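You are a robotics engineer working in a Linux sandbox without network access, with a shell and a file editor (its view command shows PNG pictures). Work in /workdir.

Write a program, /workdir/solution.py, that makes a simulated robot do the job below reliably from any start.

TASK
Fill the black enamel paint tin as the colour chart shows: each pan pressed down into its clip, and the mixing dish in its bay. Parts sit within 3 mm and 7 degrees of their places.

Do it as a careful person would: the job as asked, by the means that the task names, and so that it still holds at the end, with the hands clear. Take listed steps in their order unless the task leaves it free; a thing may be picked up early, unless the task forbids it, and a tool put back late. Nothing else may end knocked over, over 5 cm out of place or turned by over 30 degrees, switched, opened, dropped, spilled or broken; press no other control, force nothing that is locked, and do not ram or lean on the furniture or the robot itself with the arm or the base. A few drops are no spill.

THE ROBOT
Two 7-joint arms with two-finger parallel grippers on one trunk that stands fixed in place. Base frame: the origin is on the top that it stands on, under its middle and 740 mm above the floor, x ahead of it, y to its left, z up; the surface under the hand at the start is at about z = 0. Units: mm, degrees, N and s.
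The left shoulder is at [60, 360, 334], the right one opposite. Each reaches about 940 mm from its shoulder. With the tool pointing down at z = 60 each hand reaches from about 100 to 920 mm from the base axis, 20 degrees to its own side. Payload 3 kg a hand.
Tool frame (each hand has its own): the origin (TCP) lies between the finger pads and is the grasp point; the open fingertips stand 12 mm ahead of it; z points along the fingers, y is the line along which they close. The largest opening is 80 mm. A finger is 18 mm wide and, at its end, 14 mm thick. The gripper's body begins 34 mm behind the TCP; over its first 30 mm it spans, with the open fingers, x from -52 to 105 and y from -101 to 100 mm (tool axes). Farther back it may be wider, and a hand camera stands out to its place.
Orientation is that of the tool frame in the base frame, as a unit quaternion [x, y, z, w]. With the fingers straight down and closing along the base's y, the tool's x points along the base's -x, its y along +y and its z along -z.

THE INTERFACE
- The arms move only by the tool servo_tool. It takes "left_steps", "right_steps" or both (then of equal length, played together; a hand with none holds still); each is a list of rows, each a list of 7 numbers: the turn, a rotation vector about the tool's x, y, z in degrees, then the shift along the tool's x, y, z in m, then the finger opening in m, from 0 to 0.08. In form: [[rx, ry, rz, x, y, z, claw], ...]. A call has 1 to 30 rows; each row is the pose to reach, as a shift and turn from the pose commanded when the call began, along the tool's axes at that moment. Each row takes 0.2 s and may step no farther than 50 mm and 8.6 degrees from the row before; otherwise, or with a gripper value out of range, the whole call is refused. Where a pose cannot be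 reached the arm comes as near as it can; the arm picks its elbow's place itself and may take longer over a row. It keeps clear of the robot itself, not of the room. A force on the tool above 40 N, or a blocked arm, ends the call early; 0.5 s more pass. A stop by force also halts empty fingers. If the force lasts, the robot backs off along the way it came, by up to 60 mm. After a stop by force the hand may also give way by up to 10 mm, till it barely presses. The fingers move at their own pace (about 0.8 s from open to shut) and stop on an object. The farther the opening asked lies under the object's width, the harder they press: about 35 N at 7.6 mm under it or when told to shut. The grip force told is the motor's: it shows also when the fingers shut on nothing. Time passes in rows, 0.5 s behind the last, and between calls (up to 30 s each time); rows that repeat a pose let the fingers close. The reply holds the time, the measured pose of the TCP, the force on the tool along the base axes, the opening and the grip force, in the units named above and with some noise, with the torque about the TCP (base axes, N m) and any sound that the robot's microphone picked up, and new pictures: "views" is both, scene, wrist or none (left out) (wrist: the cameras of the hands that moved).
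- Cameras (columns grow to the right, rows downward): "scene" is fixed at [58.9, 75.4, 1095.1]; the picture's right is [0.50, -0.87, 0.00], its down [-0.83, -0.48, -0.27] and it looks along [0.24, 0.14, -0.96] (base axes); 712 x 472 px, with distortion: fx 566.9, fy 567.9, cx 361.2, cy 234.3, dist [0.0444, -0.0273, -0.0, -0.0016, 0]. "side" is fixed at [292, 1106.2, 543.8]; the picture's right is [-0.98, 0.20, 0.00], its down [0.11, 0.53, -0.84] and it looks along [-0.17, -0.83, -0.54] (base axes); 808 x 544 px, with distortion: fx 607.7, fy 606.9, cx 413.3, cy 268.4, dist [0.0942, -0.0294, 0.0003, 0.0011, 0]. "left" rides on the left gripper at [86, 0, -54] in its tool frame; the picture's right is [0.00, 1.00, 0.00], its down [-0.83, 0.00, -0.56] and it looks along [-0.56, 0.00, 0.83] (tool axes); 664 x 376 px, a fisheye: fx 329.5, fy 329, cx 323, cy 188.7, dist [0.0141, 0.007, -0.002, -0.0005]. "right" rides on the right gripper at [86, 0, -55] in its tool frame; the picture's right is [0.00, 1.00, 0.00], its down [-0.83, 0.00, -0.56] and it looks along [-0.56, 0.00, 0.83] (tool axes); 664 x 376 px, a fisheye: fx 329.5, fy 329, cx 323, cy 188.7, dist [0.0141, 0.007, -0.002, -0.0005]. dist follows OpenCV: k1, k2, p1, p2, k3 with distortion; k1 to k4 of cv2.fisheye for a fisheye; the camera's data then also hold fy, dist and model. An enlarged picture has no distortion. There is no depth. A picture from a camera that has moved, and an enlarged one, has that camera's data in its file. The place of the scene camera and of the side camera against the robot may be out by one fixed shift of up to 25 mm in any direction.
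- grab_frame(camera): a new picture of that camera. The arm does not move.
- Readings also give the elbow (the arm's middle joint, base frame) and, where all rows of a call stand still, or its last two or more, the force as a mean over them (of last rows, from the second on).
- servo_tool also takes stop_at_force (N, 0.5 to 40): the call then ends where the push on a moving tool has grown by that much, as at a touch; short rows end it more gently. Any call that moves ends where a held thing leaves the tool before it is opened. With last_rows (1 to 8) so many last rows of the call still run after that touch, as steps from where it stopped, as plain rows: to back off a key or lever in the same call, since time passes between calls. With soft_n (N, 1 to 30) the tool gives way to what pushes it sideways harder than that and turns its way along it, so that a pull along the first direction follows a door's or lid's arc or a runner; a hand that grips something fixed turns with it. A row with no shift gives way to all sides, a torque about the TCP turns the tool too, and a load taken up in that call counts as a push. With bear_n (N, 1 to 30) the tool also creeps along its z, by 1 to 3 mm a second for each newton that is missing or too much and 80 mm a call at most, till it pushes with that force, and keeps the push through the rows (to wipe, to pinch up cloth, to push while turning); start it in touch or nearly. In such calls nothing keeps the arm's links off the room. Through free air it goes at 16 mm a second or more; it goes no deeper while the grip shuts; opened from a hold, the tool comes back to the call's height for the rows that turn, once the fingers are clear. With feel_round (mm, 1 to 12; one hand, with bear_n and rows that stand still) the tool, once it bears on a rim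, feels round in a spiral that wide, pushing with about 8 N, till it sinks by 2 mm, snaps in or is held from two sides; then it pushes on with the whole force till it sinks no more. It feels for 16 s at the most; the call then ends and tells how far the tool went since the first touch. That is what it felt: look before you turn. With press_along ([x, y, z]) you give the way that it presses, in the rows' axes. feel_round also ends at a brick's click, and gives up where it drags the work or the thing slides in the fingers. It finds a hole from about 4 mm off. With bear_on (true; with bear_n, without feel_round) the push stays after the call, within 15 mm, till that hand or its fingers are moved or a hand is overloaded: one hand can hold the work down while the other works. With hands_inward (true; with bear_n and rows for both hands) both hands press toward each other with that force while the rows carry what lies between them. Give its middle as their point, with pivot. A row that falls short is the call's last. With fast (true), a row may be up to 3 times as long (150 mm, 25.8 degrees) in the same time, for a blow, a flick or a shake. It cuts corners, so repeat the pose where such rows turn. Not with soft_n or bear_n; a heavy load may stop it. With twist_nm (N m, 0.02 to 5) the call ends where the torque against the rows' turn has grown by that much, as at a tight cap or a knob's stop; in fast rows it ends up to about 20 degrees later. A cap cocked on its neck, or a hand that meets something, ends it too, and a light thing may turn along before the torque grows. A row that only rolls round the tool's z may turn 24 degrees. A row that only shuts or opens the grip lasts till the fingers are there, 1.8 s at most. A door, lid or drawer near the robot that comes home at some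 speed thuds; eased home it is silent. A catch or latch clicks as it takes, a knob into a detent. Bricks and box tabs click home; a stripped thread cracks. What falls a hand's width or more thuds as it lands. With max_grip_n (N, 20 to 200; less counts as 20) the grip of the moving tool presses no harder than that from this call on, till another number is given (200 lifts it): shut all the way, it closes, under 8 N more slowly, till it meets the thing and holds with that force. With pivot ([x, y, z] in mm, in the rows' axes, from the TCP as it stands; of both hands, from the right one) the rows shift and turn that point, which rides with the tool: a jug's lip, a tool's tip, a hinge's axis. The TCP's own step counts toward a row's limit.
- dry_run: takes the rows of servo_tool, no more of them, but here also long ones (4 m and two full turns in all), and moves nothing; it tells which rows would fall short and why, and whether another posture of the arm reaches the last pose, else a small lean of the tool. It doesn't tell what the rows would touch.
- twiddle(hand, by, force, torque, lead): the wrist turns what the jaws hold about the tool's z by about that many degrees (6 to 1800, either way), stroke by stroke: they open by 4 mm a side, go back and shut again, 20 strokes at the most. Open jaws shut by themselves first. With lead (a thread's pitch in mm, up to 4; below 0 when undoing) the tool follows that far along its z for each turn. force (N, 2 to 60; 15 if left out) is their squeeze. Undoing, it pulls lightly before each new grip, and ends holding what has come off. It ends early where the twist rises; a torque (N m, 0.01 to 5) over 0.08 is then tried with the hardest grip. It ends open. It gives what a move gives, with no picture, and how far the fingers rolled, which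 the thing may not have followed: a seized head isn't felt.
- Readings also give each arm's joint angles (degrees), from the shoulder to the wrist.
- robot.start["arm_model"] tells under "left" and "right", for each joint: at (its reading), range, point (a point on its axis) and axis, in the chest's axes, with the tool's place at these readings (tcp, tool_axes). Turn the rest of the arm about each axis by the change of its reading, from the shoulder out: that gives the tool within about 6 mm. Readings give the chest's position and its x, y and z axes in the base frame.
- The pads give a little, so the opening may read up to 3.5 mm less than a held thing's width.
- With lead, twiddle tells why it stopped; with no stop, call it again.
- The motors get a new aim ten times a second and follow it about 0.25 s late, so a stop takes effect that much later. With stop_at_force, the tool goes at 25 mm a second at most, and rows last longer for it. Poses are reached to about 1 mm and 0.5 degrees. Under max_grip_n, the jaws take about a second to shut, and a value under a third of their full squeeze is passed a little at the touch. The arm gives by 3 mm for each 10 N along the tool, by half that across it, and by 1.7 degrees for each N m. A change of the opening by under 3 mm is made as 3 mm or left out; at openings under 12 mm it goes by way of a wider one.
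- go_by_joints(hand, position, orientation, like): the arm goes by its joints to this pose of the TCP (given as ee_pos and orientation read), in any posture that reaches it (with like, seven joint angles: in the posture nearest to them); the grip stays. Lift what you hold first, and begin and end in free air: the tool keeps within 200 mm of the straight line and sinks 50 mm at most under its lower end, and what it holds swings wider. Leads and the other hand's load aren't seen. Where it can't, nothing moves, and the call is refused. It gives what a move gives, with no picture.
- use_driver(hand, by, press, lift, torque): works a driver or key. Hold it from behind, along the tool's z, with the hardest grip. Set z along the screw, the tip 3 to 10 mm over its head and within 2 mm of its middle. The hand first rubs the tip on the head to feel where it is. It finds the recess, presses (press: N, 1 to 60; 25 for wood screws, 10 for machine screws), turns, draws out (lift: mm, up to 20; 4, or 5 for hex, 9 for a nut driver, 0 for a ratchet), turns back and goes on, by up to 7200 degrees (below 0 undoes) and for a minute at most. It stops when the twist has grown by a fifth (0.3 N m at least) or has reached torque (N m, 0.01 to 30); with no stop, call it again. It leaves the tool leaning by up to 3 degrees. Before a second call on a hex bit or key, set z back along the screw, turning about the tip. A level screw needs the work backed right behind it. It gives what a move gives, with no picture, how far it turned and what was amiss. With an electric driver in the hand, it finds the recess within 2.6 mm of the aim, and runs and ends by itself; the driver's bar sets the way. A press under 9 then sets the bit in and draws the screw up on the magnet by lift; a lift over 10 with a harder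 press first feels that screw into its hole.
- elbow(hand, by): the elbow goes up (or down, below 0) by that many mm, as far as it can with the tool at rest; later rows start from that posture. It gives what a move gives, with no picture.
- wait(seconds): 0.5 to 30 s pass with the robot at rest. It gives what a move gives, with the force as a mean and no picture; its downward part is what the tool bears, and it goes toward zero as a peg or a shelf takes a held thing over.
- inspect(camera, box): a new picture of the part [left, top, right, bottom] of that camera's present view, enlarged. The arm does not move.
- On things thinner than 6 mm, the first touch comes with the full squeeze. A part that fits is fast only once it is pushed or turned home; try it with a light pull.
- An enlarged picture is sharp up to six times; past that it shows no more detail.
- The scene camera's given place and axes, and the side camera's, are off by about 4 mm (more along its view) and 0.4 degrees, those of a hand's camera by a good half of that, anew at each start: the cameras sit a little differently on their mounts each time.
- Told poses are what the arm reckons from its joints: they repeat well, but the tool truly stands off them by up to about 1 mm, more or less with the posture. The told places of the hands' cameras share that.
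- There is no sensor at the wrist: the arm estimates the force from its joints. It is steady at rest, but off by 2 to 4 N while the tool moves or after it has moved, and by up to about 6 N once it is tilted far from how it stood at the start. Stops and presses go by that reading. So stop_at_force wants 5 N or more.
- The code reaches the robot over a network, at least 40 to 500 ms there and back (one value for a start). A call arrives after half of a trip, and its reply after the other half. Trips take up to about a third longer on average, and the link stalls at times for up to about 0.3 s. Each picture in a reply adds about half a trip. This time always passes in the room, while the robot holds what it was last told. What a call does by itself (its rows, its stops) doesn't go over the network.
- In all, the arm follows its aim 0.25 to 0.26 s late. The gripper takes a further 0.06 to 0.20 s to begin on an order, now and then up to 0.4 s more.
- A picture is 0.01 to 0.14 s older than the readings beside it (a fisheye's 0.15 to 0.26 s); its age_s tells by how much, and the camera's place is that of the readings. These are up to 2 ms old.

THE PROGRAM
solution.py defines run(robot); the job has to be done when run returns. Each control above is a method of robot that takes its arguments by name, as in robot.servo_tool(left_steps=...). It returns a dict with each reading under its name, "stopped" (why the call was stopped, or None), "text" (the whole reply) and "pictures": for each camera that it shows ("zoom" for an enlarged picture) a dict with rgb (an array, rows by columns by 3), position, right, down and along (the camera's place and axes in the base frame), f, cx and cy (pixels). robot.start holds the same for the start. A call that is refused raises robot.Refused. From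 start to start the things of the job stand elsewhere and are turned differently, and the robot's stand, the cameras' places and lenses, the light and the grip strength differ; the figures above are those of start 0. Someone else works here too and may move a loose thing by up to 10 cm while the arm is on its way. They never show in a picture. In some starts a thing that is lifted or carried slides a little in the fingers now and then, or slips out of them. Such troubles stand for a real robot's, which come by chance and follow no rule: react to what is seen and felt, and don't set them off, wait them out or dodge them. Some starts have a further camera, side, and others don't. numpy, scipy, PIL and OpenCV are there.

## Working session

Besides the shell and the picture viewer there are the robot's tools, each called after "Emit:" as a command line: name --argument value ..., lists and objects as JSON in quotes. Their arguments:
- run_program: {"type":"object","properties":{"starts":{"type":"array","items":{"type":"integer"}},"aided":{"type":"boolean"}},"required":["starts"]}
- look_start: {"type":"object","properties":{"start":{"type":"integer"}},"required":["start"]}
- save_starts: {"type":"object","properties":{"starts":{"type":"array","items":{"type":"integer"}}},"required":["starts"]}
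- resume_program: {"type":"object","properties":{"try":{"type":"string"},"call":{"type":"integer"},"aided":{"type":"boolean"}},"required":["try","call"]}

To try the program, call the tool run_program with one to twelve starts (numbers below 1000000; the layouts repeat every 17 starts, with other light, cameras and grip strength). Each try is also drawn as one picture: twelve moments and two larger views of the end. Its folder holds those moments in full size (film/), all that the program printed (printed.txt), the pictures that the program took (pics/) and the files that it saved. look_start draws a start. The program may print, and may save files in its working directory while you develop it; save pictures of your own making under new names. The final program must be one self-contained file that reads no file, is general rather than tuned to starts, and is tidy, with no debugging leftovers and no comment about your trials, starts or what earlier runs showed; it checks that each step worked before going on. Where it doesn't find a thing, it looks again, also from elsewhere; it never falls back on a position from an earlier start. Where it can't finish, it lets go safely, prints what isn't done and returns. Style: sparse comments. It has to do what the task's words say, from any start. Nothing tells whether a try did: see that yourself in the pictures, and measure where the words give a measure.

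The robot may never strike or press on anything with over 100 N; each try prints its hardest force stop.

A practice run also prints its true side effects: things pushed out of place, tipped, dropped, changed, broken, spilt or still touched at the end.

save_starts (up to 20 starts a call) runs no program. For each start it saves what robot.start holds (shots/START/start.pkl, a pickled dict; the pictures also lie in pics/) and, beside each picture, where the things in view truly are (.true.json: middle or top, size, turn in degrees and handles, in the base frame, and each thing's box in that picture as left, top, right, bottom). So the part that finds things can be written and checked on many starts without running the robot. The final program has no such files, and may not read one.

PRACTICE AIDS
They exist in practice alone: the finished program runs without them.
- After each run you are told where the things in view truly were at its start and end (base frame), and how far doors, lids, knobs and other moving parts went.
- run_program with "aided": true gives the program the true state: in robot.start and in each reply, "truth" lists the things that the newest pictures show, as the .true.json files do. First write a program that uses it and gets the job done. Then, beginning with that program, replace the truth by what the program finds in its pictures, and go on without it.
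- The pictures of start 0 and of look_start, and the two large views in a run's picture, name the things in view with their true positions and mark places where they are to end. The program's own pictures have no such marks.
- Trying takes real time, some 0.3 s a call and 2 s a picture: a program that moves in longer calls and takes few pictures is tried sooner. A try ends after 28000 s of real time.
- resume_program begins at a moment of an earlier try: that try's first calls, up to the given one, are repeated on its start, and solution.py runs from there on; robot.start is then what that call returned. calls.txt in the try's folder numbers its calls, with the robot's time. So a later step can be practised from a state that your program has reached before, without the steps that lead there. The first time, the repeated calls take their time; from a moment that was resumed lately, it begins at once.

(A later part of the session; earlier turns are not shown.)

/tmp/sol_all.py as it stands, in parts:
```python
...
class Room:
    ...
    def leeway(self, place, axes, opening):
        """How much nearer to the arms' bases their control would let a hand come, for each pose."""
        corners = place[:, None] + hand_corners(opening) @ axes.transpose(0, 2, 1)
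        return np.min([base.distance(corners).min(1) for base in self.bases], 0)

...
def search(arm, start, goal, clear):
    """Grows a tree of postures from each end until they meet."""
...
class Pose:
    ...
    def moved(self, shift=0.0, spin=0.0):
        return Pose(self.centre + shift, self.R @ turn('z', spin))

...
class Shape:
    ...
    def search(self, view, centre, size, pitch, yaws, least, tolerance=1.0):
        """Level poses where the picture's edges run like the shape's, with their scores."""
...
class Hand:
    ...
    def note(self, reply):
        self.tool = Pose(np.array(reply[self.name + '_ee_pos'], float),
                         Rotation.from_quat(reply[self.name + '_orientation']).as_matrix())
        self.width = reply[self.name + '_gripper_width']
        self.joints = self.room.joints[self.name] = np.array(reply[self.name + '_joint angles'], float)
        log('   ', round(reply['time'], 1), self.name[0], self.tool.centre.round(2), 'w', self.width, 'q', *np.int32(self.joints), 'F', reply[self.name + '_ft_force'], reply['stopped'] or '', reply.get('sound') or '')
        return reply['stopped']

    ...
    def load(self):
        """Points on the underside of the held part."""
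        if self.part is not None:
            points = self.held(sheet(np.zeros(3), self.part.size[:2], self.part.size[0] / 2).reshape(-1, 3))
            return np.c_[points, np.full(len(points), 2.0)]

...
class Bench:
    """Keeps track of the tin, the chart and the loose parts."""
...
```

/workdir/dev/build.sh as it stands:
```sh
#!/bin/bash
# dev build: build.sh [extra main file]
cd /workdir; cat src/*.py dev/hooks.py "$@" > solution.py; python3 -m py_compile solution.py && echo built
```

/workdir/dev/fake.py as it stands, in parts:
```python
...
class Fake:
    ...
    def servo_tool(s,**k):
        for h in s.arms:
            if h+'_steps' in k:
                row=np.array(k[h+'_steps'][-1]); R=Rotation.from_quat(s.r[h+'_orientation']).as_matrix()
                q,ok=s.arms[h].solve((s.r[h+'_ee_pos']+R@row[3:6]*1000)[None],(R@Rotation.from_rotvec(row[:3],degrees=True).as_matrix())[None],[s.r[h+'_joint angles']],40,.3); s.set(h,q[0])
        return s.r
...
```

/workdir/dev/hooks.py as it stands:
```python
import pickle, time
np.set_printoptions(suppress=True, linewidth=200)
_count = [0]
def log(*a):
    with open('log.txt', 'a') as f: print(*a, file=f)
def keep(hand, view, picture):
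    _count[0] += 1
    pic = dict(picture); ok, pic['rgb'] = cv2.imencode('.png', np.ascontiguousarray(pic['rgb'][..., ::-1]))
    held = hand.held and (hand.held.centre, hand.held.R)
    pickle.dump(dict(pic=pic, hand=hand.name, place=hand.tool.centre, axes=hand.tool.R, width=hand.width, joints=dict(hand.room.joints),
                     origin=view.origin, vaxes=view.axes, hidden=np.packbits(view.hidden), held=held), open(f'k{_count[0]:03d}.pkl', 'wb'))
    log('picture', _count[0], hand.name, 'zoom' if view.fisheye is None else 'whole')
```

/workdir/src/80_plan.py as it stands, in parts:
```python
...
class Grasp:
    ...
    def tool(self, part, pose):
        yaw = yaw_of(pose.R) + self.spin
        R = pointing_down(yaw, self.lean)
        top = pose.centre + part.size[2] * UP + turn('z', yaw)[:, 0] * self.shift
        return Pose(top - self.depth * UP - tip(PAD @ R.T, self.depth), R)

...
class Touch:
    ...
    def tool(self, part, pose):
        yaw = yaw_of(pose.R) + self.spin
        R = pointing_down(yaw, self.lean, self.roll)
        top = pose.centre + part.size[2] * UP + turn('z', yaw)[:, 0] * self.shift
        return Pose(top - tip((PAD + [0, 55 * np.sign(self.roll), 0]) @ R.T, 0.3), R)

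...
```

```bash
cd /workdir && sed -n '512,528p' runs/018_start45/log.txt | cut -c1-330; echo; sed -n '580,625p' runs/018_start45/log.txt | cut -c1-200
```

```text
    578.8 l [ 227.2 -376.7   34.8] w 29.3 q 47 76 50 60 -44 65 -94 F [0.8, -0.2, 0.3]  
    580.0 l [ 232.5 -376.9   61.6] w 29.3 q 46 73 51 60 -43 67 -95 F [0.8, -1.0, -0.2]  
    582.1 l [ 268.5 -240.3   65.1] w 29.3 q 28 50 45 104 -45 46 -137 F [0.3, -0.9, -0.7]  
    584.2 l [269.7  32.1  70.1] w 29.3 q 2 18 50 149 -39 33 -183 F [-0.4, -0.9, 1.7]  
picture 100 left zoom
held 0.0 0.74 0.74 
picture 101 left zoom
tin [296.31  61.05   0.  ] -92.49 49 0.53
    586.2 l [270.2  35.   45.2] w 29.3 q 6 23 44 148 -47 31 -178 F [-1.5, -1.4, 0.5]  
    589.9 l [269.9  36.   30.7] w 29.3 q 9 25 41 147 -51 30 -175 F [-0.1, 0.5, 2.4] stopped in row 16 (left hand): the force on the tool changed by as much as was asked; the commanded pose now lies on the row's line, as far along as the tool got 
seat 8 [-0.22  0.8   2.32]
    591.9 l [269.7  36.5  28.2] w 29.3 q 9 26 40 147 -52 30 -174 F [-0.3, 0.6, 1.1] stopped in row 8 (left hand): the force on the tool passed its limit at 46 N (the readings are from after the stop); the commanded pose is now the measured one 
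seat 26 [-0.42  1.3  -0.18]
    592.9 l [269.8  36.5  28.2] w 35.3 q 9 26 40 147 -52 30 -174 F [0.3, 0.1, 1.2]  
    594.2 l [269.9  36.4  40.5] w 35.3 q 7 23 43 148 -49 31 -177 F [-1.2, 0.6, -0.9]  
    595.0 l [271.1  35.3  42.3] w 35.3 q 7 23 43 148 -48 31 -177 F [0.0, -0.4, -0.5]  
    596.2 l [270.1  30.4  69.1] w 35.3 q 2 19 50 149 -40 33 -182 F [0.4, 0.0, 1.3]  

find tin 0.17 [222.  480.    1.8]
== direct 16 left Grasp(spin=0, lean=0, shift=0, depth=5.2) 3 [ 315.3 -196.3    4.9]
    673.3 l [212.7 468.6 346.2] w 39.2 q -32 -52 0 157 -1 98 -3 F [0.8, 1.2, -1.4]  
    675.5 l [476.9 243.1 279.2] w 39.2 q 15 -9 0 135 0 66 31 F [0.1, 0.7, 0.0]  
    677.8 l [ 315.  -196.2   67.2] w 39.2 q 64 33 0 112 0 33 66 F [0.6, 0.2, -0.3]  
picture 111 left zoom
sight [ 315.3 -196.3    4.9] [ 318.4  -195.17    7.57] 0.7 32 0.59
    679.4 l [ 319.5 -194.8   39.2] w 39.2 q 64 37 0 111 0 30 66 F [-0.3, -1.3, 1.0]  
    681.4 l [ 319.6 -194.5   26.8] w 39.2 q 64 39 0 111 0 29 66 F [0.3, 1.3, 1.6]  
there [-0.21  0.06 -0.2 ]
    682.4 l [ 319.6 -194.5   26.9] w 35.6 q 64 39 0 111 0 29 66 F [0.0, 0.9, 1.0]  
picture 112 left zoom
    683.9 l [ 319.5 -194.4   40.9] w 35.6 q 64 37 0 112 0 30 66 F [0.9, 0.1, -0.7]  
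    685.0 l [ 319.5 -193.9   68.3] w 35.6 q 64 33 0 113 0 33 66 F [-0.8, 1.0, -0.3]  
    687.1 l [ 310.6 -118.1   68.2] w 35.6 q 62 25 0 128 0 26 17 F [-1.3, -1.0, -0.3]  
    689.0 l [291.6 -36.8  69.1] w 35.6 q 57 16 1 144 -1 18 -31 F [-0.2, -0.7, -1.3]  
picture 113 left zoom
held 0.5 0.28 0.24 
picture 114 left zoom
tin [296.25  61.1    0.  ] -92.36 26 0.62
    691.0 l [291.7 -36.8  44. ] w 35.6 q 57 21 1 143 -2 15 -31 F [0.3, 0.3, -0.1]  
    694.5 l [292.1 -37.3  32.3] w 35.6 q 57 23 1 143 -2 13 -31 F [1.4, -0.1, 1.0] stopped in row 15 (left hand): the force on the tool changed by as much as was asked; the commanded pose now lies on t
seat 8 [-0.11 -0.38  5.  ]
    695.7 l [292.  -36.7  44. ] w 35.6 q 57 21 1 143 -2 15 -31 F [1.7, -0.7, -1.7]  
    696.9 l [292.  -36.6  71.8] w 35.6 q 57 16 2 144 -2 19 -31 F [0.2, -0.3, -0.3]  
picture 115 left zoom
held -0.5 0.26 0.25 
TROUBLE the part does not go in
    699.2 l [250.  -71.2 225.8] w 35.6 q 74 4 -2 128 -19 65 -36 F [1.8, -1.0, -0.6]  
picture 116 left whole
picture 117 left zoom
find tin 0.4 [296.5  63.1   4.4]
   old 202 0.62 new 202 0.62
    702.5 l [ 300.  -189.9   63.2] w 35.6 q 64 32 2 115 -2 31 -67 F [-1.4, -1.0, 0.8]  
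    703.6 l [ 300. -190.   47.] w 35.6 q 64 35 2 115 -2 29 -67 F [0.6, -0.1, 0.7]  
    707.6 l [ 300.3 -190.3   26.8] w 35.6 q 64 37 2 114 -2 28 -66 F [-0.5, -0.4, 2.6] stopped in row 17 (left hand): the force on the tool changed by as much as was asked; the commanded pose now lies 
    708.6 l [ 300.3 -190.4   26.8] w 39.6 q 64 37 2 114 -2 28 -66 F [-0.4, -1.1, 1.6]  
    709.8 l [ 300.2 -190.2   38.5] w 39.6 q 64 36 2 114 -2 29 -66 F [0.1, -0.2, -0.7]  
    710.5 l [ 300.2 -190.    40.8] w 39.6 q 63 35 2 114 -2 29 -66 F [0.4, -0.1, 0.2]  
    711.7 l [ 300.  -190.1   68.3] w 39.6 q 63 32 2 115 -2 31 -66 F [0.9, -1.2, 0.5]  
== direct 16 left Grasp(spin=0, lean=0, shift=0, depth=5.2) 5 [ 300.3 -190.4    6. ]
    724.1 l [ 300.1 -190.1   68.1] w 39.6 q 63 32 2 115 -2 31 -66 F [0.8, -1.3, 0.4]  
    724.9 l [ 300.1 -190.    69.2] w 39.6 q 63 32 2 115 -2 31 -66 F [2.0, -1.2, -0.3]  
picture 118 left zoom
sight [ 300.3 -190.4    6. ] [ 302.01 -189.24    7.07] -135.2 32 0.56
    726.7 l [ 300.9 -189.    39. ] w 39.6 q 63 36 2 114 -3 29 -66 F [1.5, 0.7, 1.2]  
```

```bash
cd /workdir && for a in "19 541" "31 611" "45 482" "17 510" "33 554" "25 469"; do set -- $a; echo "--- $1"; sed -n "$2,+18p" runs/018_start$1/log.txt | awk '/^sight/{f=1} f||/==/' | head -9 | cut -c1-140; done
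```

```text
--- 19
== slide 10 right Touch(spin=160, lean=40, roll=12, shift=0.0) 21 [112.3 237.3   0. ] [124. 228.   0.]
sight [112.3 237.3   0. ] [112.08 236.5   -0.23] 173.6 20 0.83
    760.1 r [ 96.6 187.6  47.9] w 79.8 q 18 58 55 122 -10 32 95 F [0.0, -1.7, 1.3]  
    764.2 r [ 96.5 187.2  35. ] w 79.8 q 19 59 54 122 -11 31 94 F [0.6, -1.0, 1.4] stopped in row 16 (right hand): the force on the tool cha
    765.7 r [ 96.6 187.5  34.5] w 79.6 q 19 59 54 122 -11 30 94 F [-0.4, -3.1, 6.0]  
    768.1 r [108.5 179.4  34.5] w 79.8 q 18 58 54 123 -11 31 92 F [-2.4, 0.1, 3.7]  
    769.8 r [109.1 178.7  46.8] w 79.8 q 17 57 55 123 -10 32 93 F [-1.4, -0.6, -0.7]  
    771.2 r [128.9 175.9  67.2] w 79.8 q 13 55 57 123 -9 35 92 F [-1.0, -0.6, -0.2]  
    774.1 r [400.5 231.  254.1] w 79.8 q 40 30 18 89 10 64 73 F [0.0, -0.8, 0.5]  
--- 31
== slide 0 right Touch(spin=190, lean=40, roll=12, shift=0.0) 22 [164.3 287.1   0. ] [177. 279.   0.]
sight [164.3 287.1   0. ] [162.98 286.5    0.07] 176.2 20 0.82
    872.3 r [176.5 236.1  47.6] w 80.0 q 60 51 12 85 20 74 49 F [0.4, 0.2, 1.8]  
    876.6 r [177.1 237.5  35.4] w 80.0 q 60 52 12 84 19 73 49 F [-1.7, 0.4, 2.5] stopped in row 17 (right hand): the force on the tool chang
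    878.0 r [177.2 237.   35. ] w 80.0 q 60 52 12 85 20 73 49 F [-2.1, 1.3, 5.8]  
    880.5 r [188.1 228.9  34.9] w 80.0 q 59 52 12 86 19 73 47 F [-4.3, 0.9, 6.5]  
    882.1 r [188.9 228.5  47.2] w 80.0 q 59 50 12 86 19 74 48 F [0.0, -1.6, -1.8]  
    883.5 r [207.7 236.6  67.9] w 80.0 q 58 51 11 82 19 78 49 F [-2.4, -0.2, 0.7]  
    886.5 r [347.2 252.  315.3] w 80.0 q 54 24 6 88 22 70 70 F [-1.3, 0.3, -0.2]  
--- 45
== slide 14 left Touch(spin=270, lean=40, roll=12, shift=0.0) 27 [ 224.8 -405.7    0. ] [ 228. -376.    0.]
sight [ 224.8 -405.7    0. ] [ 225.09 -406.65    1.26] 174.4 16 0.86
    540.7 l [ 276.8 -403.4   48. ] w 79.9 q 69 59 1 86 -22 -8 -177 F [-0.5, 0.1, -0.6]  
    544.6 l [ 276.7 -404.1   36.7] w 79.9 q 69 61 2 85 -23 -8 -177 F [1.4, 0.0, -1.1] stopped in row 16 (left hand): the force on the tool c
    545.8 l [ 276.4 -403.5   36.5] w 79.7 q 69 61 2 85 -23 -8 -177 F [0.8, -0.5, 3.7]  
    548.1 l [ 277.7 -389.5   36.4] w 79.9 q 69 59 0 89 -23 -11 -176 F [1.7, -2.6, 2.8]  
    550.2 l [ 279.4 -374.    36.4] w 79.9 q 69 57 0 93 -23 -13 -175 F [1.5, -1.4, 4.0]  
    551.6 l [ 279.3 -373.8   48.2] w 79.9 q 69 56 0 94 -24 -12 -175 F [1.7, -0.6, -1.4]  
    552.9 l [ 274.8 -354.4   69.2] w 79.9 q 70 50 -1 101 -25 -14 -174 F [0.6, 0.0, -2.2]  
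--- 17
== slide 6 left Touch(spin=195, lean=0, roll=0, shift=0.0) 3 [448.7  95.3   0. ] [454.  81.   0.]
sight [448.7  95.3   0. ] [448.84  94.69  -0.74] 50.7 20 0.64
    714.6 l [448.7  95.3  35.9] w 0.0 q 32 23 1 141 -2 15 -78 F [-1.6, 1.1, -1.8]  
    718.2 l [448.6  95.4  24.4] w 0.0 q 32 25 1 140 -3 14 -77 F [-0.9, 1.1, -0.9] stopped in row 14 (left hand): the force on the tool chang
    719.5 l [449.   95.2  24.3] w 0.0 q 32 25 1 140 -3 14 -77 F [-2.3, 1.8, 4.1]  
    721.9 l [454.8  81.7  24.3] w 0.0 q 33 26 1 138 -3 15 -76 F [0.0, 2.0, 3.1]  
    723.5 l [454.1  81.3  36.1] w 0.0 q 33 24 1 138 -3 16 -76 F [-0.6, 0.5, -1.1]  
    724.9 l [453.7  81.9  64.1] w 0.0 q 32 19 2 140 -2 20 -76 F [-1.7, 1.2, -1.7]  
    726.9 l [434.9  23.5 226.2] w 0.0 q 47 4 1 128 -27 57 -54 F [-1.7, 1.7, -2.4]  
--- 33
== slide 5 left Touch(spin=60, lean=40, roll=0, shift=0.0) 14 [ 348.7 -299.2    0. ] [ 355. -286.    0.]
sight [ 348.7 -299.2    0. ] [ 349.88 -299.73   -0.44] 33.0 19 0.8
    796.6 l [ 349.8 -297.8   38.5] w 0.0 q 40 56 20 102 -39 -11 -178 F [1.2, 1.6, 0.8]  
    800.8 l [ 350.2 -298.1   27.1] w 0.0 q 41 57 19 100 -40 -11 -178 F [1.7, 0.4, -0.4] stopped in row 17 (left hand): the force on the tool
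    802.0 l [ 350.3 -298.5   27.1] w 0.0 q 41 57 19 100 -40 -12 -178 F [0.8, 3.0, 5.1]  
    804.5 l [ 357.  -285.7   26.9] w 0.0 q 39 57 19 102 -41 -12 -178 F [0.5, -0.5, 1.6]  
    806.2 l [ 356.7 -284.8   38.9] w 0.0 q 38 55 20 103 -41 -12 -177 F [1.4, 2.0, -1.6]  
    807.6 l [ 355.  -265.4   59.5] w 0.0 q 36 50 21 109 -42 -13 -176 F [1.0, 1.5, -0.7]  
    809.8 l [ 335.2 -259.5  225.6] w 0.0 q 64 20 1 115 -8 20 -167 F [3.3, 3.0, 0.1]  
--- 25
== slide 3 left Touch(spin=345, lean=40, roll=0, shift=0.0) 17 [180.5 507.7   0. ] [168. 516.   0.]
sight [180.5 507.7   0. ] [179.59 507.48  -0.04] 58.5 20 0.78
    583.1 l [180.2 508.2  39. ] w 0.0 q -45 10 -3 164 -3 45 -1 F [1.1, 1.2, 0.5]  
    586.8 l [180.3 508.2  27.3] w 0.0 q -44 13 -3 163 -3 42 -1 F [0.7, 1.6, 0.8] stopped in row 16 (left hand): the force on the tool change
    587.9 l [180.6 508.5  27.2] w 0.0 q -44 13 -3 163 -3 42 -1 F [-0.1, 0.8, 5.0]  
    590.1 l [168.5 516.3  27.1] w 0.0 q -45 13 -5 163 -5 42 -2 F [2.7, -0.1, 7.6]  
    591.5 l [167.4 515.6  39.2] w 0.0 q -45 10 -5 164 -5 44 -2 F [1.1, 0.4, -0.5]  
    592.7 l [181.4 529.1  60.6] w 0.0 q -45 7 -5 162 -5 50 -2 F [0.3, 0.1, -0.6]  
    594.6 l [204.6 580.1 226.2] w 0.0 q -57 -27 0 160 1 70 2 F [0.5, -0.6, 1.7]  
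```

```bash
cd /workdir && grep -n -E "608\.8|610\.4|612\.6|609\.[0-9]" runs/018_start45/calls.txt | cut -c1-300; head -3 runs/018_start45/calls.txt | cut -c1-200; grep -rh -o -E "(fell|falls?) short[^\"]{0,200}" runs/00*_start*/printed.txt runs/01*_start*/printed.txt runs/01[0-7]*/log.txt 2>/dev/null | cut -c1-220 | awk '!s[substr($0,1,25)]++' | head
```

```text
445:445 608.8 s go_by_joints
447:447 609.0 s dry_run
448:448 610.4 s servo_tool
449:449 612.6 s servo_tool
1 1.9 s servo_tool
2 2.7 s servo_tool
3 4.8 s go_by_joints
fall short: row 1 (row 1: the arm would meet the robot's body; short by 34.0 mm and 0.0 degrees; no clear posture reaches the last pose from here; it does with the tool turned by [0.0, 30.0, 0.0] degrees about 
fall short: row 2, 3 (row 2: the arm would meet the robot's body; short by 16.0 mm and 0.0 degrees; no clear posture reaches the last pose from here)
fall short: row 3 (row 3: the arm would meet the robot's body; short by 15.0 mm and 0.0 degrees; another posture of the arm reaches the last pose)
```

```bash
cd /workdir && cat > /tmp/main_x.py <<'E'

def run(robot):
    B=Bench(robot); h=B.hands['left']
    print(h.tool.centre)
    goal=h.aim.moved(30*h.aim.R[:,2]+np.array([1.3,-2.3,0]))
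    rows=h.rows(goal,10)
    print(goal.centre)
    print(robot.dry_run(left_steps=rows)['text'])
    r=robot.servo_tool(left_steps=rows+rows[-1:])
    print(r['text'][:600]); print(list(r))
    h.note(r); h.aim=h.tool
    for d in ([0,0,0],[0,0,-4],[0,0,-8],[0,0,-12]):
        t=goal.moved(np.array(d,float))
        print(d, B.room.leeway(t.centre[None],t.R[None],39.2), robot.dry_run(left_steps=h.rows(t,50))['text'][:200])
E
dev/build.sh /tmp/main_x.py
```

```text
built
```

Emit:
resume_program --try "018_start45" --call 445

```text
start 45: the program ran to its end; ended at 611 s after 8 calls; force stops 1, the hardest at 46 N; side effects: none; picture: runs/019_start45/film.png
truly, at the start (base frame, mm): black enamel paint tin middle [295.0, 62.0, 11.0], turned -92.0 degrees; lemon watercolour pan middle [139.0, 433.0, 6.0], turned -9.0 degrees; orange watercolour pan middle [466.0, 318.0, 6.0], turned -41.0 degrees; scarlet watercolour pan middle [344.0, -287.0, 12.0], turned -18.0 degrees; rose watercolour pan middle [387.0, 304.0, 6.0], turned 131.0 degrees; violet watercolour pan middle [442.0, -172.0, 6.0], turned 31.0 degrees; cobalt watercolour pan middle [249.0, -221.0, 12.0], turned 28.0 degrees; sky watercolour pan middle [300.0, -367.0, 6.0], turned 139.0 degrees; teal watercolour pan middle [247.0, 323.0, 12.0], turned -13.0 degrees; lime watercolour pan middle [269.0, 477.0, 6.0], turned 129.0 degrees; forest watercolour pan middle [181.0, 110.0, 6.0], turned 122.0 degrees; ochre watercolour pan middle [279.0, 248.0, 12.0], turned -94.0 degrees; sienna watercolour pan middle [78.0, 141.0, 6.0], turned 118.0 degrees; maroon watercolour pan middle [453.0, -107.0, 6.0], turned 78.0 degrees; grey watercolour pan middle [391.0, 249.0, 6.0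], turned 150.0 degrees; black watercolour pan middle [225.0, -406.0, 6.0], turned -5.0 degrees
truly, at the end (base frame, mm): black enamel paint tin middle [295.0, 62.0, 11.0], turned -92.0 degrees; lemon watercolour pan middle [139.0, 433.0, 6.0], turned -9.0 degrees; orange watercolour pan middle [324.0, 147.0, 14.0], turned -92.0 degrees; scarlet watercolour pan middle [323.0, 124.0, 14.0], turned -92.0 degrees; rose watercolour pan middle [322.0, 102.0, 14.0], turned 88.0 degrees; violet watercolour pan middle [321.0, 79.0, 14.0], turned 88.0 degrees; cobalt watercolour pan middle [320.0, 56.0, 14.0], turned 88.0 degrees; sky watercolour pan middle [319.0, 34.0, 14.0], turned 88.0 degrees; teal watercolour pan middle [319.0, 12.0, 14.0], turned -92.0 degrees; lime watercolour pan middle [275.0, 171.0, 14.0], turned 88.0 degrees; forest watercolour pan middle [274.0, 149.0, 14.0], turned 88.0 degrees; ochre watercolour pan middle [273.0, 127.0, 14.0], turned -92.0 degrees; sienna watercolour pan middle [272.0, 104.0, 14.0], turned 88.0 degrees; maroon watercolour pan middle [271.0, 81.0, 14.0], turned 88.0 degrees; grey watercolour pan middle [270.0, 58.0, 14.0], turned 88.0 degrees; black watercolour pan middle [269.0, 36.0, 14.0], turned -92.0 degrees
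[150.  463.   50.1]
[141.25087848 438.33636473  32.81176775]
left hand would fall short: row 4 (row 4: the arm would meet the robot's body; short by 4.0 mm and 0.0 degrees; no clear posture reaches the last pose from here; it does with the tool turned by [-7.0, 10.0, -9.0] degrees about the base axes)
time: 610.5
left_ee_pos: [142.1, 441.3, 35.5]
left_orientation: [-0.482, 0.745, -0.25, -0.387]
left_ft_force: [2.5, 1.3, -1.0]
left_wrist_torque: [-0.07, 0.15, -0.08]
left_gripper_width: 79.9
left_finger_force: 0.2
left_joint angles: [17.6, 36.4, -54.4, 163.2, 47.3, 69.5, -29.2]
left_elbow: [296.1, 356.2, 560.1]
left hand out of reach, approached as far as the arm can: row 4 (row 4: the arm would meet the robot's body; short by 4.0 mm and 0.0 degrees)
right_ee_pos: [367.1, -359.6, 641.7]
right_orientation: [-0.384, 0.924, -0.001, -0.001]
right_ft_force: [0.9, -0.2, 1.4]
right_wrist_torque: [0.
['stopped', 'text', 'time', 'left_ee_pos', 'left_orientation', 'left_ft_force', 'left_wrist_torque', 'left_gripper_width', 'left_finger_force', 'left_joint angles', 'left_elbow', 'left hand out of reach, approached as far as the arm can', 'right_ee_pos', 'right_orientation', 'right_ft_force', 'right_wrist_torque', 'right_gripper_width', 'right_finger_force', 'right_joint angles', 'right_elbow', "left joints allow a turn about the tool's z of", 'chest position', 'chest axes', 'stops so far', 'pictures']
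[0, 0, 0] [0.21444197] left hand would fall short: row 1 (row 1: the arm would meet the robot's body; short by 4.0 mm and 0.0 degrees; no clear posture reaches the last pose from here; it does with the tool turned by [-7.0,
[0, 0, -4] [2.32533055] every row is in reach
[0, 0, -8] [2.70728662] every row is in reach
[0, 0, -12] [2.70728662] every row is in reach
```

```bash
cd /workdir && cat > dev/ins2.py <<'E'
import sys,glob,re,numpy as np
rows=[]
for f in sorted(glob.glob(f'runs/{sys.argv[1]}_start*/log.txt')):
    s=f.split('start')[1].split('/')[0]; cur=None; head=''
    for n,l in enumerate(open(f),1):
        if l.startswith('=='): head=l; cur=None
        if l.startswith('held'):
            t=l.split(); m=re.search(r'== \w+ (\d+) (\w).*spin=(-?\d+), lean=(-?\d+)',head)
            cur=dict(s=s,n=n,idx=int(m[1]),hand=m[2],lean=int(m[4]),sag=float(t[1]),best=float(t[2]),l0=float(t[3]),slid='SLID' in l,seat=[],press=[],spike='',tr=''); rows.append(cur)
        if cur is None: continue
        if l.startswith(('seat','press')): cur[l.split()[0]].append([float(x) for x in re.search(r'\[(.*)\]',l)[1].split()])
        if 'passed its limit' in l: cur['spike']+=re.search(r'at (\d+) N',l)[1]+'N '
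        if l.startswith('TROUBLE'): cur['tr']=l.strip(); cur=None
def show(r): print(r['s'],r['n'],r['idx'],r['hand'],'lean',r['lean'],'sag',r['sag'],r['best'],r['l0'],'S'*r['slid'],'seat',[x[2] for x in r['seat']],'press',[x[2] for x in r['press']],r['spike'],r['tr'])
if len(sys.argv)>2:
    for r in rows:
        if eval(sys.argv[2],dict(r,np=np)): show(r)
ok=[r for r in rows if not r['slid'] and r['idx']<16 and len(r['seat'])==2]
print(len(rows),'tries; unslid',len(ok),'seat8',np.percentile([r['seat'][0][2] for r in ok],[0,5,25,50,75,95,100]).round(2),'seat26',np.percentile([r['seat'][1][2] for r in ok],[0,5,25,50,75,95,100]).round(2))
p=[r['press'][-1][2] for r in rows if r['press'] and r['idx']<16]; print('press',len(p),np.percentile(p,[0,5,25,50,75,95,100]).round(2))
E
python3 dev/ins2.py 018 "slid or press or spike or tr or idx==16"
```

```text
17 147 9 r lean 0 sag -0.75 0.63 0.21 S seat [1.15, 1.05] press [0.2]  
17 243 12 r lean 40 sag 1.5 0.4 0.16 S seat [-1.23, -1.43] press [0.07]  
17 280 1 l lean 30 sag -1.25 0.61 0.4 S seat [1.18, 1.08] press [-0.07]  
17 400 11 l lean 10 sag 0.75 0.6 0.25 S seat [-0.63, -0.73] press [0.12]  
17 433 13 l lean 40 sag 1.25 0.6 0.37 S seat [-1.28, -1.48] press [-0.03] 40N  
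17 465 0 l lean 40 sag 1.5 0.66 0.39 S seat [-1.93, -2.03] press [-0.13]  
17 544 6 l lean 10 sag -0.75 0.59 0.43 S seat [2.87, 0.07] press [-0.18]  
17 648 16 r lean 0 sag -2.5 0.27 0.26  seat [-0.4] press []  
19 211 4 r lean 0 sag 1.25 0.41 0.02 S seat [-0.35, -0.65] press [-0.4]  
19 302 3 l lean 40 sag 1.25 0.71 0.22 S seat [-1.18, -1.38] press [0.17]  
19 362 12 l lean 30 sag 3.0 0.51 -0.04 S seat [-0.57, -2.87] press [0.03]  
19 394 13 l lean 30 sag 1.25 0.71 0.31 S seat [-1.22, -1.22] press [0.13]  
19 474 0 l lean 40 sag 1.25 0.62 0.34 S seat [-1.68, -1.78] press [0.07]  
19 603 10 r lean 30 sag 1.75 0.6 0.1 S seat [0.68, -0.72] press [-0.47]  
19 641 1 l lean 50 sag 0.0 0.46 0.46  seat [1.26, 1.16] press [-0.04]  
19 674 16 l lean 10 sag 0.75 0.34 0.2 S seat [-1.13] press [2.02]  TROUBLE the part is not down in its place
19 744 16 r lean 10 sag -0.5 0.35 0.33  seat [-0.18] press []  
21 87 0 l lean 10 sag 0.75 0.63 0.38 S seat [-0.73, -1.73] press [-0.08]  
21 148 5 l lean 0 sag -0.75 0.56 0.35 S seat [0.75, -0.05] press [0.0]  
21 209 9 l lean 0 sag 0.75 0.69 0.39 S seat [1.45, -1.45] press [0.0]  
21 481 6 l lean 40 sag -2.0 0.71 0.47 S seat [2.57, 2.27] press [-0.13]  
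21 657 16 l lean 0 sag -0.25 0.46 0.44  seat [-0.1] press []  
22 157 14 l lean 10 sag -1.0 0.31 0.11 S seat [1.42, 1.42] press [-0.28]  
22 312 10 l lean 10 sag 2.75 0.24 -0.06 S seat [-1.43, -1.63] press [0.02]  
22 374 2 l lean 20 sag 3.25 0.75 0.01 S seat [1.81, -1.09] press [0.06]  
22 463 8 l lean 40 sag 3.5 0.7 0.2 S seat [-1.33, -1.33] press [0.07]  
22 619 16 l lean 10 sag 0.25 0.49 0.48  seat [-0.08] press []  
23 276 13 l lean 10 sag -0.5 0.7 0.48  seat [2.52, 0.92] press [0.02]  
23 313 5 r lean 10 sag 3.25 0.58 -0.0 S seat [-1.23, -1.53] press [-0.48]  
23 403 8 l lean 40 sag 2.5 0.72 0.25 S seat [-2.03, -2.03] press [-0.03]  
23 434 10 l lean 30 sag 1.25 0.38 0.06 S seat [0.48, -1.82] press [-0.07]  
23 466 14 l lean 40 sag -2.5 0.65 0.36 S seat [2.87, 2.77] press [-0.03]  
23 525 7 r lean 10 sag -1.25 0.39 0.2 S seat [1.37, 1.27] press [-0.28]  
23 611 16 r lean 10 sag 0.75 0.34 0.29  seat [-0.18] press []  
24 115 4 l lean 0 sag 0.75 0.51 0.4 S seat [-0.95, -1.25] press [-0.1]  
24 231 10 l lean 0 sag -0.5 0.52 0.39  seat [3.9, 0.7] press [0.0]  
24 437 15 r lean 20 sag -1.0 0.49 0.27 S seat [0.86, 0.36] press [-0.04]  
24 632 16 l lean 0 sag -0.25 0.48 0.46  seat [-0.4] press []  
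25 88 4 l lean 10 sag -0.75 0.76 0.48 S seat [0.57, 0.37] press [0.12]  
25 209 14 l lean 10 sag 0.75 0.63 0.38 S seat [-1.13, -1.53] press [0.02]  
25 300 12 r lean 10 sag 3.25 0.41 -0.17 S seat [-1.63, -3.23] press [0.02]  
25 334 6 r lean -20 sag -0.5 0.26 0.04  seat [3.46, 2.76] press [0.36]  
25 399 1 l lean 30 sag 2.25 0.72 0.06 S seat [-1.32, -2.32] press [0.33]  
25 604 10 r lean -20 sag -0.25 0.38 0.14  seat [2.71, 0.01] press [] 40N  
25 680 16 l lean 10 sag 0.5 0.45 0.43  seat [-0.38] press []  
26 150 2 r lean 0 sag -0.75 0.61 0.22 S seat [1.05, 0.95] press [-0.1]  
26 387 0 l lean 40 sag 0.75 0.57 0.46 S seat [1.22, -1.38] press [0.07]  
26 537 3 l lean 50 sag -2.75 0.33 0.22 S seat [3.91, 3.61] press []  
26 548 3 l lean 50 sag 2.25 0.63 0.56  seat [] press []  TROUBLE the part does not go in
26 579 3 l lean 30 sag 3.25 0.54 -0.08 S seat [-0.62, -3.42] press [0.03]  
26 662 16 r lean 40 sag -1.25 0.36 0.35  seat [-0.53] press []  
29 90 7 l lean 10 sag -0.5 0.75 0.49  seat [1.12, 1.12] press [0.22]  
29 127 4 r lean 0 sag 0.0 0.29 0.29  seat [3.4, 1.2] press [-0.1]  
29 308 3 l lean 40 sag 2.25 0.72 0.2 S seat [-2.38, -2.88] press [-0.23]  
29 339 8 l lean 40 sag -2.0 0.73 0.57 S seat [5.47] press []  
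29 348 8 l lean 40 sag 2.5 0.81 0.54 S seat [3.07] press [-0.23]  
29 380 13 l lean 40 sag -2.0 0.66 0.46 S seat [2.27, 2.27] press [-0.23]  
29 556 9 r lean 0 sag 0.25 0.73 0.69  seat [3.0] press [0.3]  
29 676 16 l lean 10 sag -0.5 0.35 0.33  seat [-0.08] press []  
31 90 4 r lean 0 sag 0.75 0.21 0.0 S seat [0.15, -0.05] press [0.5]  
31 125 6 r lean 0 sag 1.25 0.29 0.16 S seat [-0.95, -1.15] press [0.5]  
31 159 12 r lean 10 sag 1.25 0.51 0.09 S seat [-1.53, -1.63] press [0.42]  
31 223 14 r lean 0 sag 2.25 0.61 0.01 S seat [0.05, -0.25] press [0.3]  
31 256 2 r lean -20 sag 2.0 0.56 0.01 S seat [3.26, -0.34] press [0.46]  
31 395 7 l lean 30 sag 2.75 0.53 -0.04 S seat [1.08, -1.12] press [-0.07] 40N  
31 523 11 l lean 20 sag -0.25 0.71 0.69  seat [2.46, 2.26] press [0.36]  
31 593 15 r lean 40 sag 2.5 0.75 0.13 S seat [-2.13, -2.33] press [0.17]  
31 696 16 r lean 0 sag 0.0 0.29 0.29  seat [-0.8] press []  
33 112 3 l lean 10 sag -1.0 0.58 0.23 S seat [1.02, 0.92] press [0.02]  
33 144 6 l lean 10 sag 0.75 0.53 0.38 S seat [-0.43, -0.63] press [-0.08]  
33 232 10 l lean 10 sag 0.75 0.3 0.14 S seat [-0.23, -0.33] press [0.02]  
33 610 16 l lean 10 sag 0.25 0.62 0.62  seat [-0.28] press []  
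45 168 4 l lean 10 sag 0.75 0.66 0.26 S seat [-0.73, -0.73] press [0.62]  
45 465 12 l lean 10 sag 0.75 0.69 0.42 S seat [-0.63, -0.73] press [0.52]  
45 517 14 l lean -10 sag 0.0 0.74 0.74  seat [2.32, -0.18] press [] 46N  
45 597 16 l lean 0 sag 0.5 0.28 0.24  seat [5.0] press []  
45 606 16 l lean 0 sag -0.5 0.26 0.25  seat [] press []  TROUBLE the part does not go in
45 636 16 l lean 0 sag 0.25 0.29 0.28  seat [-0.8] press []  
208 tries; unslid 139 seat8 [-0.79 -0.38  0.    0.22  1.44  2.91  3.9 ] seat26 [-1.08 -0.9  -0.4  -0.18  0.1   0.58  2.76]
press 58 [-0.48 -0.3  -0.08  0.02  0.16  0.5   0.62]
```

```bash
cd /workdir && python3 dev/ins2.py 018 "s=='31'"; sed -n '655,685p' runs/018_start31/log.txt | cut -c1-150
```

```text
31 90 4 r lean 0 sag 0.75 0.21 0.0 S seat [0.15, -0.05] press [0.5]  
31 125 6 r lean 0 sag 1.25 0.29 0.16 S seat [-0.95, -1.15] press [0.5]  
31 159 12 r lean 10 sag 1.25 0.51 0.09 S seat [-1.53, -1.63] press [0.42]  
31 195 5 r lean 10 sag 0.25 0.71 0.68  seat [1.92, 0.22] press []  
31 223 14 r lean 0 sag 2.25 0.61 0.01 S seat [0.05, -0.25] press [0.3]  
31 256 2 r lean -20 sag 2.0 0.56 0.01 S seat [3.26, -0.34] press [0.46]  
31 335 1 l lean 0 sag -0.25 0.49 0.4  seat [0.35, 0.35] press []  
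31 366 3 l lean 0 sag -0.5 0.41 0.28  seat [0.5, 0.4] press []  
31 395 7 l lean 30 sag 2.75 0.53 -0.04 S seat [1.08, -1.12] press [-0.07] 40N  
31 428 8 l lean 50 sag -1.0 0.69 0.65  seat [0.36, 0.36] press []  
31 456 9 l lean 50 sag -1.75 0.52 0.47  seat [0.06, 0.06] press []  
31 489 10 l lean 20 sag -0.5 0.67 0.54  seat [0.56, 0.46] press []  
31 523 11 l lean 20 sag -0.25 0.71 0.69  seat [2.46, 2.26] press [0.36]  
31 561 13 l lean 10 sag -0.25 0.56 0.53  seat [0.02, -0.08] press []  
31 593 15 r lean 40 sag 2.5 0.75 0.13 S seat [-2.13, -2.33] press [0.17]  
31 667 0 r lean 50 sag 0.25 0.52 0.52  seat [1.16, 0.56] press []  
31 696 16 r lean 0 sag 0.0 0.29 0.29  seat [-0.8] press []  
208 tries; unslid 139 seat8 [-0.79 -0.38  0.    0.22  1.44  2.91  3.9 ] seat26 [-1.08 -0.9  -0.4  -0.18  0.1   0.58  2.76]
press 58 [-0.48 -0.3  -0.08  0.02  0.16  0.5   0.62]
sight [180.3 270.5   0. ] [179.35 271.63   0.36] 135.1 20 0.82
    933.2 r [181.6 269.1  33.2] w 34.8 q 34 53 42 111 57 18 49 F [-1.2, -2.0, 1.5]  
    935.4 r [181.  270.1  21.9] w 34.8 q 34 55 42 110 57 17 48 F [-0.4, 0.5, 1.8]  
there [-0.42  0.51  0.36]
    936.6 r [181.  270.1  22. ] w 29.1 q 34 55 42 110 57 17 48 F [-0.4, 0.5, 1.9]  
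picture 107 right zoom
    938.6 r [181.4 269.6  35.5] w 29.1 q 34 52 42 111 57 18 49 F [-1.1, -1.5, 0.5]  
    940.1 r [197.6 253.3  53.2] w 29.1 q 31 49 43 114 57 20 49 F [-1.7, -1.3, 1.5]  
    941.4 r [197.8 253.   82.9] w 29.1 q 30 44 43 116 57 22 52 F [-0.7, -1.6, 0.8]  
    943.3 r [294.7 317.7  86.8] w 29.1 q 56 43 13 98 70 27 74 F [-1.6, -1.8, 2.4]  
    945.2 r [298.2 444.   60.5] w 29.1 q 84 66 -17 65 96 29 79 F [0.0, -2.9, 0.8]  
picture 108 right zoom
held 0.25 0.52 0.52 
picture 109 right zoom
tin [290.86 359.19   0.  ] -77.47 20 0.77
    948.6 r [292.6 466.7  46.2] w 29.1 q 83 73 -18 55 92 29 85 F [-0.6, -1.1, 2.9]  
    953.0 r [292.2 467.7  30.7] w 29.1 q 83 76 -17 52 91 28 86 F [-0.3, -0.1, 9.8]  
seat 8 [-0.32  0.55  1.16]
    956.0 r [292.3 467.9  30.1] w 29.1 q 83 76 -18 52 91 28 87 F [-2.9, -5.1, 22.6]  
seat 26 [-0.22  0.75  0.56]
    957.9 r [292.4 467.   31. ] w 29.1 q 83 76 -17 52 91 28 86 F [0.4, -2.1, 5.9]  
    959.1 r [292.4 467.1  30.7] w 35.1 q 83 76 -17 52 91 28 86 F [0.7, -0.4, 5.3]  
    960.5 r [292.2 467.1  42.2] w 35.1 q 83 74 -17 54 91 28 86 F [-0.5, -1.7, 1.3]  
    961.5 r [292.5 466.8  44. ] w 35.1 q 83 73 -17 54 91 28 86 F [0.3, -1.9, 1.6]  
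    962.9 r [298.2 444.7  61.3] w 35.1 q 84 66 -17 65 95 29 79 F [0.1, -0.9, 2.0]  
== direct 16 right Grasp(spin=0, lean=0, shift=0, depth=5.2) 4 [377.3  98.4   4.9]
    964.6 r [297.6 444.7  61.4] w 39.1 q 84 66 -17 65 95 29 79 F [-0.1, -0.9, 1.9]  
    966.8 r [389.7 275.2  55.6] w 39.1 q 69 46 -8 95 47 28 67 F [0.7, -0.1, 1.1]  
    968.8 r [378.   98.1  67.7] w 39.1 q 55 27 0 125 0 27 55 F [0.5, -0.6, 0.3]  
picture 110 right zoom
sight [377.3  98.4   4.9] [376.75  98.49   6.42] -0.0 32 0.62
```

```bash
cd /workdir && sed -n '398,414p' runs/018_start31/log.txt | cut -c1-230; echo;  sed -n '436,451p' runs/018_start17/log.txt | cut -c1-230; echo; sed -n '498,506p' runs/018_start23/log.txt | cut -c1-230; echo;  sed -n '606,613p' runs/018_start25/log.txt | cut -c1-230
```

```text
    558.2 l [326.8 315.8  49.3] w 28.6 q -27 10 42 162 -56 40 -8 F [1.6, -1.7, -0.6]  
    562.1 l [327.1 315.4  33.7] w 28.6 q -26 15 39 160 -62 41 -3 F [4.1, 0.9, -1.8] stopped in row 16 (left hand): the force on the tool changed by as much as was asked; the commanded pose now lies on the row's line, as far along 
seat 8 [-0.32 -0.46  1.08]
    565.3 l [327.  315.5  31.5] w 28.6 q -25 15 39 160 -63 41 -3 F [4.0, 0.2, 1.2] stopped in row 12 (left hand): the force on the tool changed by as much as was asked; the commanded pose now lies on the row's line, as far along a
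seat 26 [-0.42 -0.36 -1.12]
    567.0 l [326.9 316.   31.4] w 34.6 q -25 15 39 160 -63 41 -3 F [3.6, 0.0, 1.2]  
    568.4 l [327.4 315.8  43.4] w 34.6 q -26 12 41 161 -58 41 -6 F [3.8, -1.0, 0.6]  
    569.8 l [327.4 315.8  43.3] w 15.8 q -26 12 40 161 -58 41 -6 F [3.7, -1.1, 0.7]  
    570.8 l [327.  317.8  42. ] w 15.8 q -26 12 40 161 -59 41 -6 F [2.4, -1.3, -0.3]  
    574.9 l [327.3 317.4  35. ] w 15.8 q -26 14 39 161 -61 41 -4 F [2.9, -0.9, 2.0] stopped in row 17 (left hand): the force on the tool changed by as much as was asked; the commanded pose now lies on the row's line, as far along 
press 24 [ 0.28 -0.19 -0.07]
    575.8 l [327.1 317.2  35.1] w 15.8 q -26 14 39 161 -61 41 -4 F [2.2, 0.5, 0.5] stopped in row 1 (left hand): the force on the tool passed its limit at 40 N (the readings are from after the stop); the commanded pose is now the 
    577.4 l [327.  317.4  41.9] w 15.8 q -26 12 40 161 -59 40 -6 F [4.0, -0.3, -0.3]  
    578.4 l [327.3 315.6  45.5] w 15.8 q -26 11 41 162 -57 40 -7 F [1.6, 0.7, -1.5]  
    579.8 l [330.6 301.   69.2] w 15.8 q -26 4 45 163 -45 41 -14 F [2.2, -0.4, -0.4]  
== direct 8 left Grasp(spin=0, lean=50, shift=0, depth=5.2) 28 [128.6 544.3   0. ]
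    583.9 l [330.7 301.1  69.2] w 33.8 q -26 4 45 163 -45 41 -14 F [2.2, -0.6, -0.2]  

    601.1 l [276.7 262.4  48.5] w 29.0 q 0 11 37 164 -58 49 -3 F [-0.3, 1.0, -2.0]  
    605.6 l [276.  262.5  29.9] w 29.0 q 0 16 35 162 -63 50 1 F [-0.7, 0.8, -1.6] stopped in row 18 (left hand): the force on the tool changed by as much as was asked; the commanded pose now lies on the row's line, as far along as
seat 8 [-0.48  0.39 -1.28]
    608.3 l [276.  262.3  29.7] w 29.0 q 1 16 35 162 -63 50 1 F [-1.2, 0.3, -2.0] stopped in row 9 (left hand): the force on the tool changed by as much as was asked; the commanded pose now lies on the row's line, as far along as 
seat 26 [-0.48  0.19 -1.48]
    609.5 l [276.6 263.1  29.8] w 35.0 q 0 16 34 162 -64 50 1 F [-1.3, 0.9, -2.9]  
    611.0 l [276.4 262.9  41.2] w 35.0 q 0 13 36 163 -60 49 -1 F [-1.2, 1.4, -2.3]  
    612.1 l [276.4 262.9  41.1] w 16.0 q 0 13 36 163 -60 49 -1 F [-1.2, 1.4, -2.3]  
    613.1 l [277.  263.8  42.1] w 16.0 q 0 12 36 163 -60 49 -1 F [-1.2, 1.1, -2.3]  
    617.2 l [277.1 263.   35.1] w 16.0 q 0 15 35 162 -62 50 0 F [-1.8, 1.6, -2.3] stopped in row 17 (left hand): the force on the tool changed by as much as was asked; the commanded pose now lies on the row's line, as far along as
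press 24 [ 0.54  0.3  -0.03]
    618.2 l [277.3 263.1  35.5] w 16.0 q 0 15 35 162 -62 50 0 F [-0.8, 0.7, -1.9] stopped in row 2 (left hand): the force on the tool passed its limit at 40 N (the readings are from after the stop); the commanded pose is now the m
    619.9 l [275.9 262.4  42.2] w 16.0 q 0 13 36 163 -60 49 -1 F [-1.2, 1.3, -2.7]  
    620.9 l [276.1 262.5  43.1] w 16.0 q 0 12 36 163 -59 49 -2 F [-1.2, 1.0, -2.0]  
    622.3 l [273.6 243.   64.5] w 16.0 q 1 7 41 163 -50 50 -7 F [-1.6, 0.1, -2.7]  
== direct 0 left Grasp(spin=0, lean=40, shift=3, depth=5.2) 28 [370.3 436.3   0. ]

    573.5 l [404.8 426.   46.6] w 18.1 q 62 29 -60 154 62 33 -47 F [-0.8, 0.1, -0.7]  
    574.5 l [351.4 422.6  49. ] w 18.1 q 73 30 -68 160 56 35 -42 F [0.2, -0.4, 0.2]  
    576.0 l [290.4 389.8  61.1] w 18.1 q 96 43 -79 166 63 54 -48 F [0.2, 0.3, 1.3]  
    577.0 l [279.6 390.1  47.8] w 18.1 q 94 42 -75 167 67 51 -50 F [-0.5, -0.1, 0.7]  
    580.7 l [279.4 390.2  26.9] w 18.1 q 87 43 -67 165 71 49 -52 F [-1.1, -0.1, 0.3] stopped in row 16 (left hand): the force on the tool passed its limit at 40 N (the readings are from after the stop); the commanded pose is now t
    581.7 l [279.4 390.3  26.8] w 24.0 q 87 43 -67 165 71 49 -53 F [-1.5, -0.5, 0.9]  
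    583.1 l [279.2 390.   38.8] w 24.0 q 91 42 -71 166 68 50 -51 F [-0.8, 0.1, -0.3]  
    583.8 l [279.1 389.9  40.9] w 24.0 q 92 42 -72 166 68 50 -51 F [-1.2, 0.9, -0.2]  
    585.0 l [289.4 390.2  67. ] w 24.0 q 98 42 -82 167 61 54 -47 F [-1.9, 1.0, -0.7]  

tin [269.44 160.5    0.  ] -89.97 31 0.71
    736.5 r [244.6 223.1  45.6] w 29.0 q 61 35 11 124 8 1 -29 F [-0.1, -0.4, 1.9]  
    740.5 r [244.3 223.6  31.8] w 29.0 q 61 38 11 123 8 0 -29 F [1.4, -1.4, 4.4] stopped in row 16 (right hand): the force on the tool changed by as much as was asked; the commanded pose now lies on the row's line, as far along as
seat 8 [-0.05 -0.12  2.71]
    742.7 r [244.3 222.9  29.1] w 29.0 q 61 38 11 123 8 0 -29 F [0.7, -1.9, 3.2] stopped in row 8 (right hand): the force on the tool passed its limit at 40 N (the readings are from after the stop); the commanded pose is now the m
seat 26 [-0.05 -0.82  0.01]
    744.0 r [244.3 222.9  29. ] w 35.0 q 61 38 11 123 8 0 -29 F [0.6, -0.5, 1.8]  
    745.4 r [245.  223.   40.9] w 35.0 q 61 36 11 123 8 1 -28 F [0.6, -0.5, -0.3]  
```

```bash
cd /workdir && cat > /tmp/d.py <<'E'
import pickle,re,numpy as np,sys
np.set_printoptions(suppress=True,linewidth=200)
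for s in (17,21,33):
    L=open(f'runs/018_start{s}/log.txt').read().split('\n')
    ref=None
    for i,l in enumerate(L):
        if l.startswith('there'):
            k=[int(x.split()[1]) for x in L[i:i+4] if x.startswith('picture')]
            ref=k[0] if k else None
        if l.startswith('held') and ref:
            k=int(L[i-1].split()[1]); out=[]
            for j in (ref,k):
                d=pickle.load(open(f'runs/018_start{s}/k{j:03d}.pkl','rb'))
                out.append((np.array(d['pic']['position'])-d['place'])@d['axes'])
            print(s,l,(out[1]-out[0]).round(2), d['pic'].get('age_s'))
E
python3 /tmp/d.py
```

```text
17 held 0.25 0.56 0.52  [ 0.13 -0.23 -0.05] 0.18
17 held -0.25 0.45 0.42  [-0.17 -0.09 -0.16] 0.19
17 held -0.75 0.63 0.21 SLID [-0.59 -0.24 -0.23] 0.169
17 held 0.5 0.13 -0.06  [ 0.71 -0.75 -0.05] 0.17
17 held 0.0 0.64 0.64  [ 0.29 -0.17 -0.26] 0.174
17 held 1.5 0.4 0.16 SLID [0.46 0.75 0.52] 0.169
17 held -1.25 0.61 0.4 SLID [-0.32  0.07 -0.25] 0.198
17 held 0.25 0.76 0.64  [-0.07  0.01 -0.04] 0.203
17 held 0.25 0.74 0.73  [ 0.35 -0.16 -0.06] 0.186
17 held 0.0 0.7 0.7  [-0.41  0.01 -0.1 ] 0.203
17 held 0.75 0.6 0.25 SLID [0.08 0.49 0.38] 0.181
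17 held 1.25 0.6 0.37 SLID [0.39 0.14 0.18] 0.205
17 held 1.5 0.66 0.39 SLID [ 0.25 -0.12  0.03] 0.197
17 held 0.75 0.71 0.69  [-0.26  0.14  0.1 ] 0.208
17 held -0.75 0.59 0.43 SLID [-0.46 -0.18 -0.17] 0.205
17 held 0.25 0.61 0.55  [ 0.02 -0.12  0.11] 0.176
17 held -2.5 0.27 0.26  [ 0.44  0.11 -0.01] 0.178
21 held 0.75 0.63 0.38 SLID [0.39 0.21 0.37] 0.167
21 held -0.25 0.48 0.41  [ 0.25  0.05 -0.34] 0.18
21 held -0.75 0.56 0.35 SLID [-0.35  0.04 -0.16] 0.17
21 held 0.0 0.67 0.67  [-0.02 -0.05 -0.08] 0.173
21 held 0.75 0.69 0.39 SLID [0.28 0.31 0.24] 0.179
21 held 0.25 0.61 0.58  [-0.04 -0.04  0.26] 0.183
21 held -0.25 0.68 0.6  [ 0.22  0.27 -0.28] 0.185
21 held 0.0 0.54 0.54  [-0.23  0.23  0.06] 0.19
21 held -0.25 0.53 0.5  [-0.17  0.17 -0.1 ] 0.257
21 held 0.0 0.5 0.5  [ 0.29  0.22 -0.1 ] 0.247
21 held -0.25 0.54 0.35  [-0.14  0.17 -0.07] 0.231
21 held 0.25 0.39 0.29  [0.02 0.21 0.02] 0.178
21 held 0.25 0.5 0.4  [ 0.17  0.37 -0.16] 0.167
21 held -2.0 0.71 0.47 SLID [-0.   -0.25 -0.26] 0.19
21 held 0.0 0.36 0.36  [-0.18 -0.48 -0.03] 0.184
21 held 0.0 0.41 0.41  [-0.25  0.42  0.37] 0.18
21 held -0.25 0.46 0.44  [ 0.15 -0.48  0.03] 0.19
33 held 0.0 0.63 0.63  [-0.39  0.33 -0.1 ] 0.181
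33 held -1.0 0.58 0.23 SLID [-0.49  0.43 -0.2 ] 0.199
33 held 0.75 0.53 0.38 SLID [0.37 0.5  0.22] 0.203
33 held 0.25 0.56 0.51  [0.23 0.16 0.11] 0.173
33 held 0.25 0.54 0.53  [-0.12 -0.18  0.07] 0.175
33 held 0.75 0.3 0.14 SLID [ 0.15 -0.68  0.5 ] 0.192
33 held -0.25 0.71 0.64  [-0.41  0.27 -0.1 ] 0.189
33 held 0.25 0.6 0.54  [ 0.19 -0.21  0.2 ] 0.177
33 held -0.25 0.51 0.49  [-0.24 -0.26  0.47] 0.188
33 held 0.0 0.55 0.55  [ 0.16 -0.06 -0.3 ] 0.165
33 held -0.25 0.74 0.68  [-0.16  0.05 -0.04] 0.18
33 held 0.5 0.59 0.43  [-0.08  0.32  0.12] 0.19
33 held 0.5 0.78 0.76  [ 0.02  0.26 -0.31] 0.181
33 held -0.25 0.77 0.66  [-0.16  0.1  -0.13] 0.159
33 held -0.25 0.57 0.53  [-0.11  0.32 -0.23] 0.202
33 held 0.0 0.58 0.58  [-0.27 -0.42 -0.16] 0.201
33 held 0.25 0.62 0.62  [ 0.17  0.26 -0.07] 0.193
```

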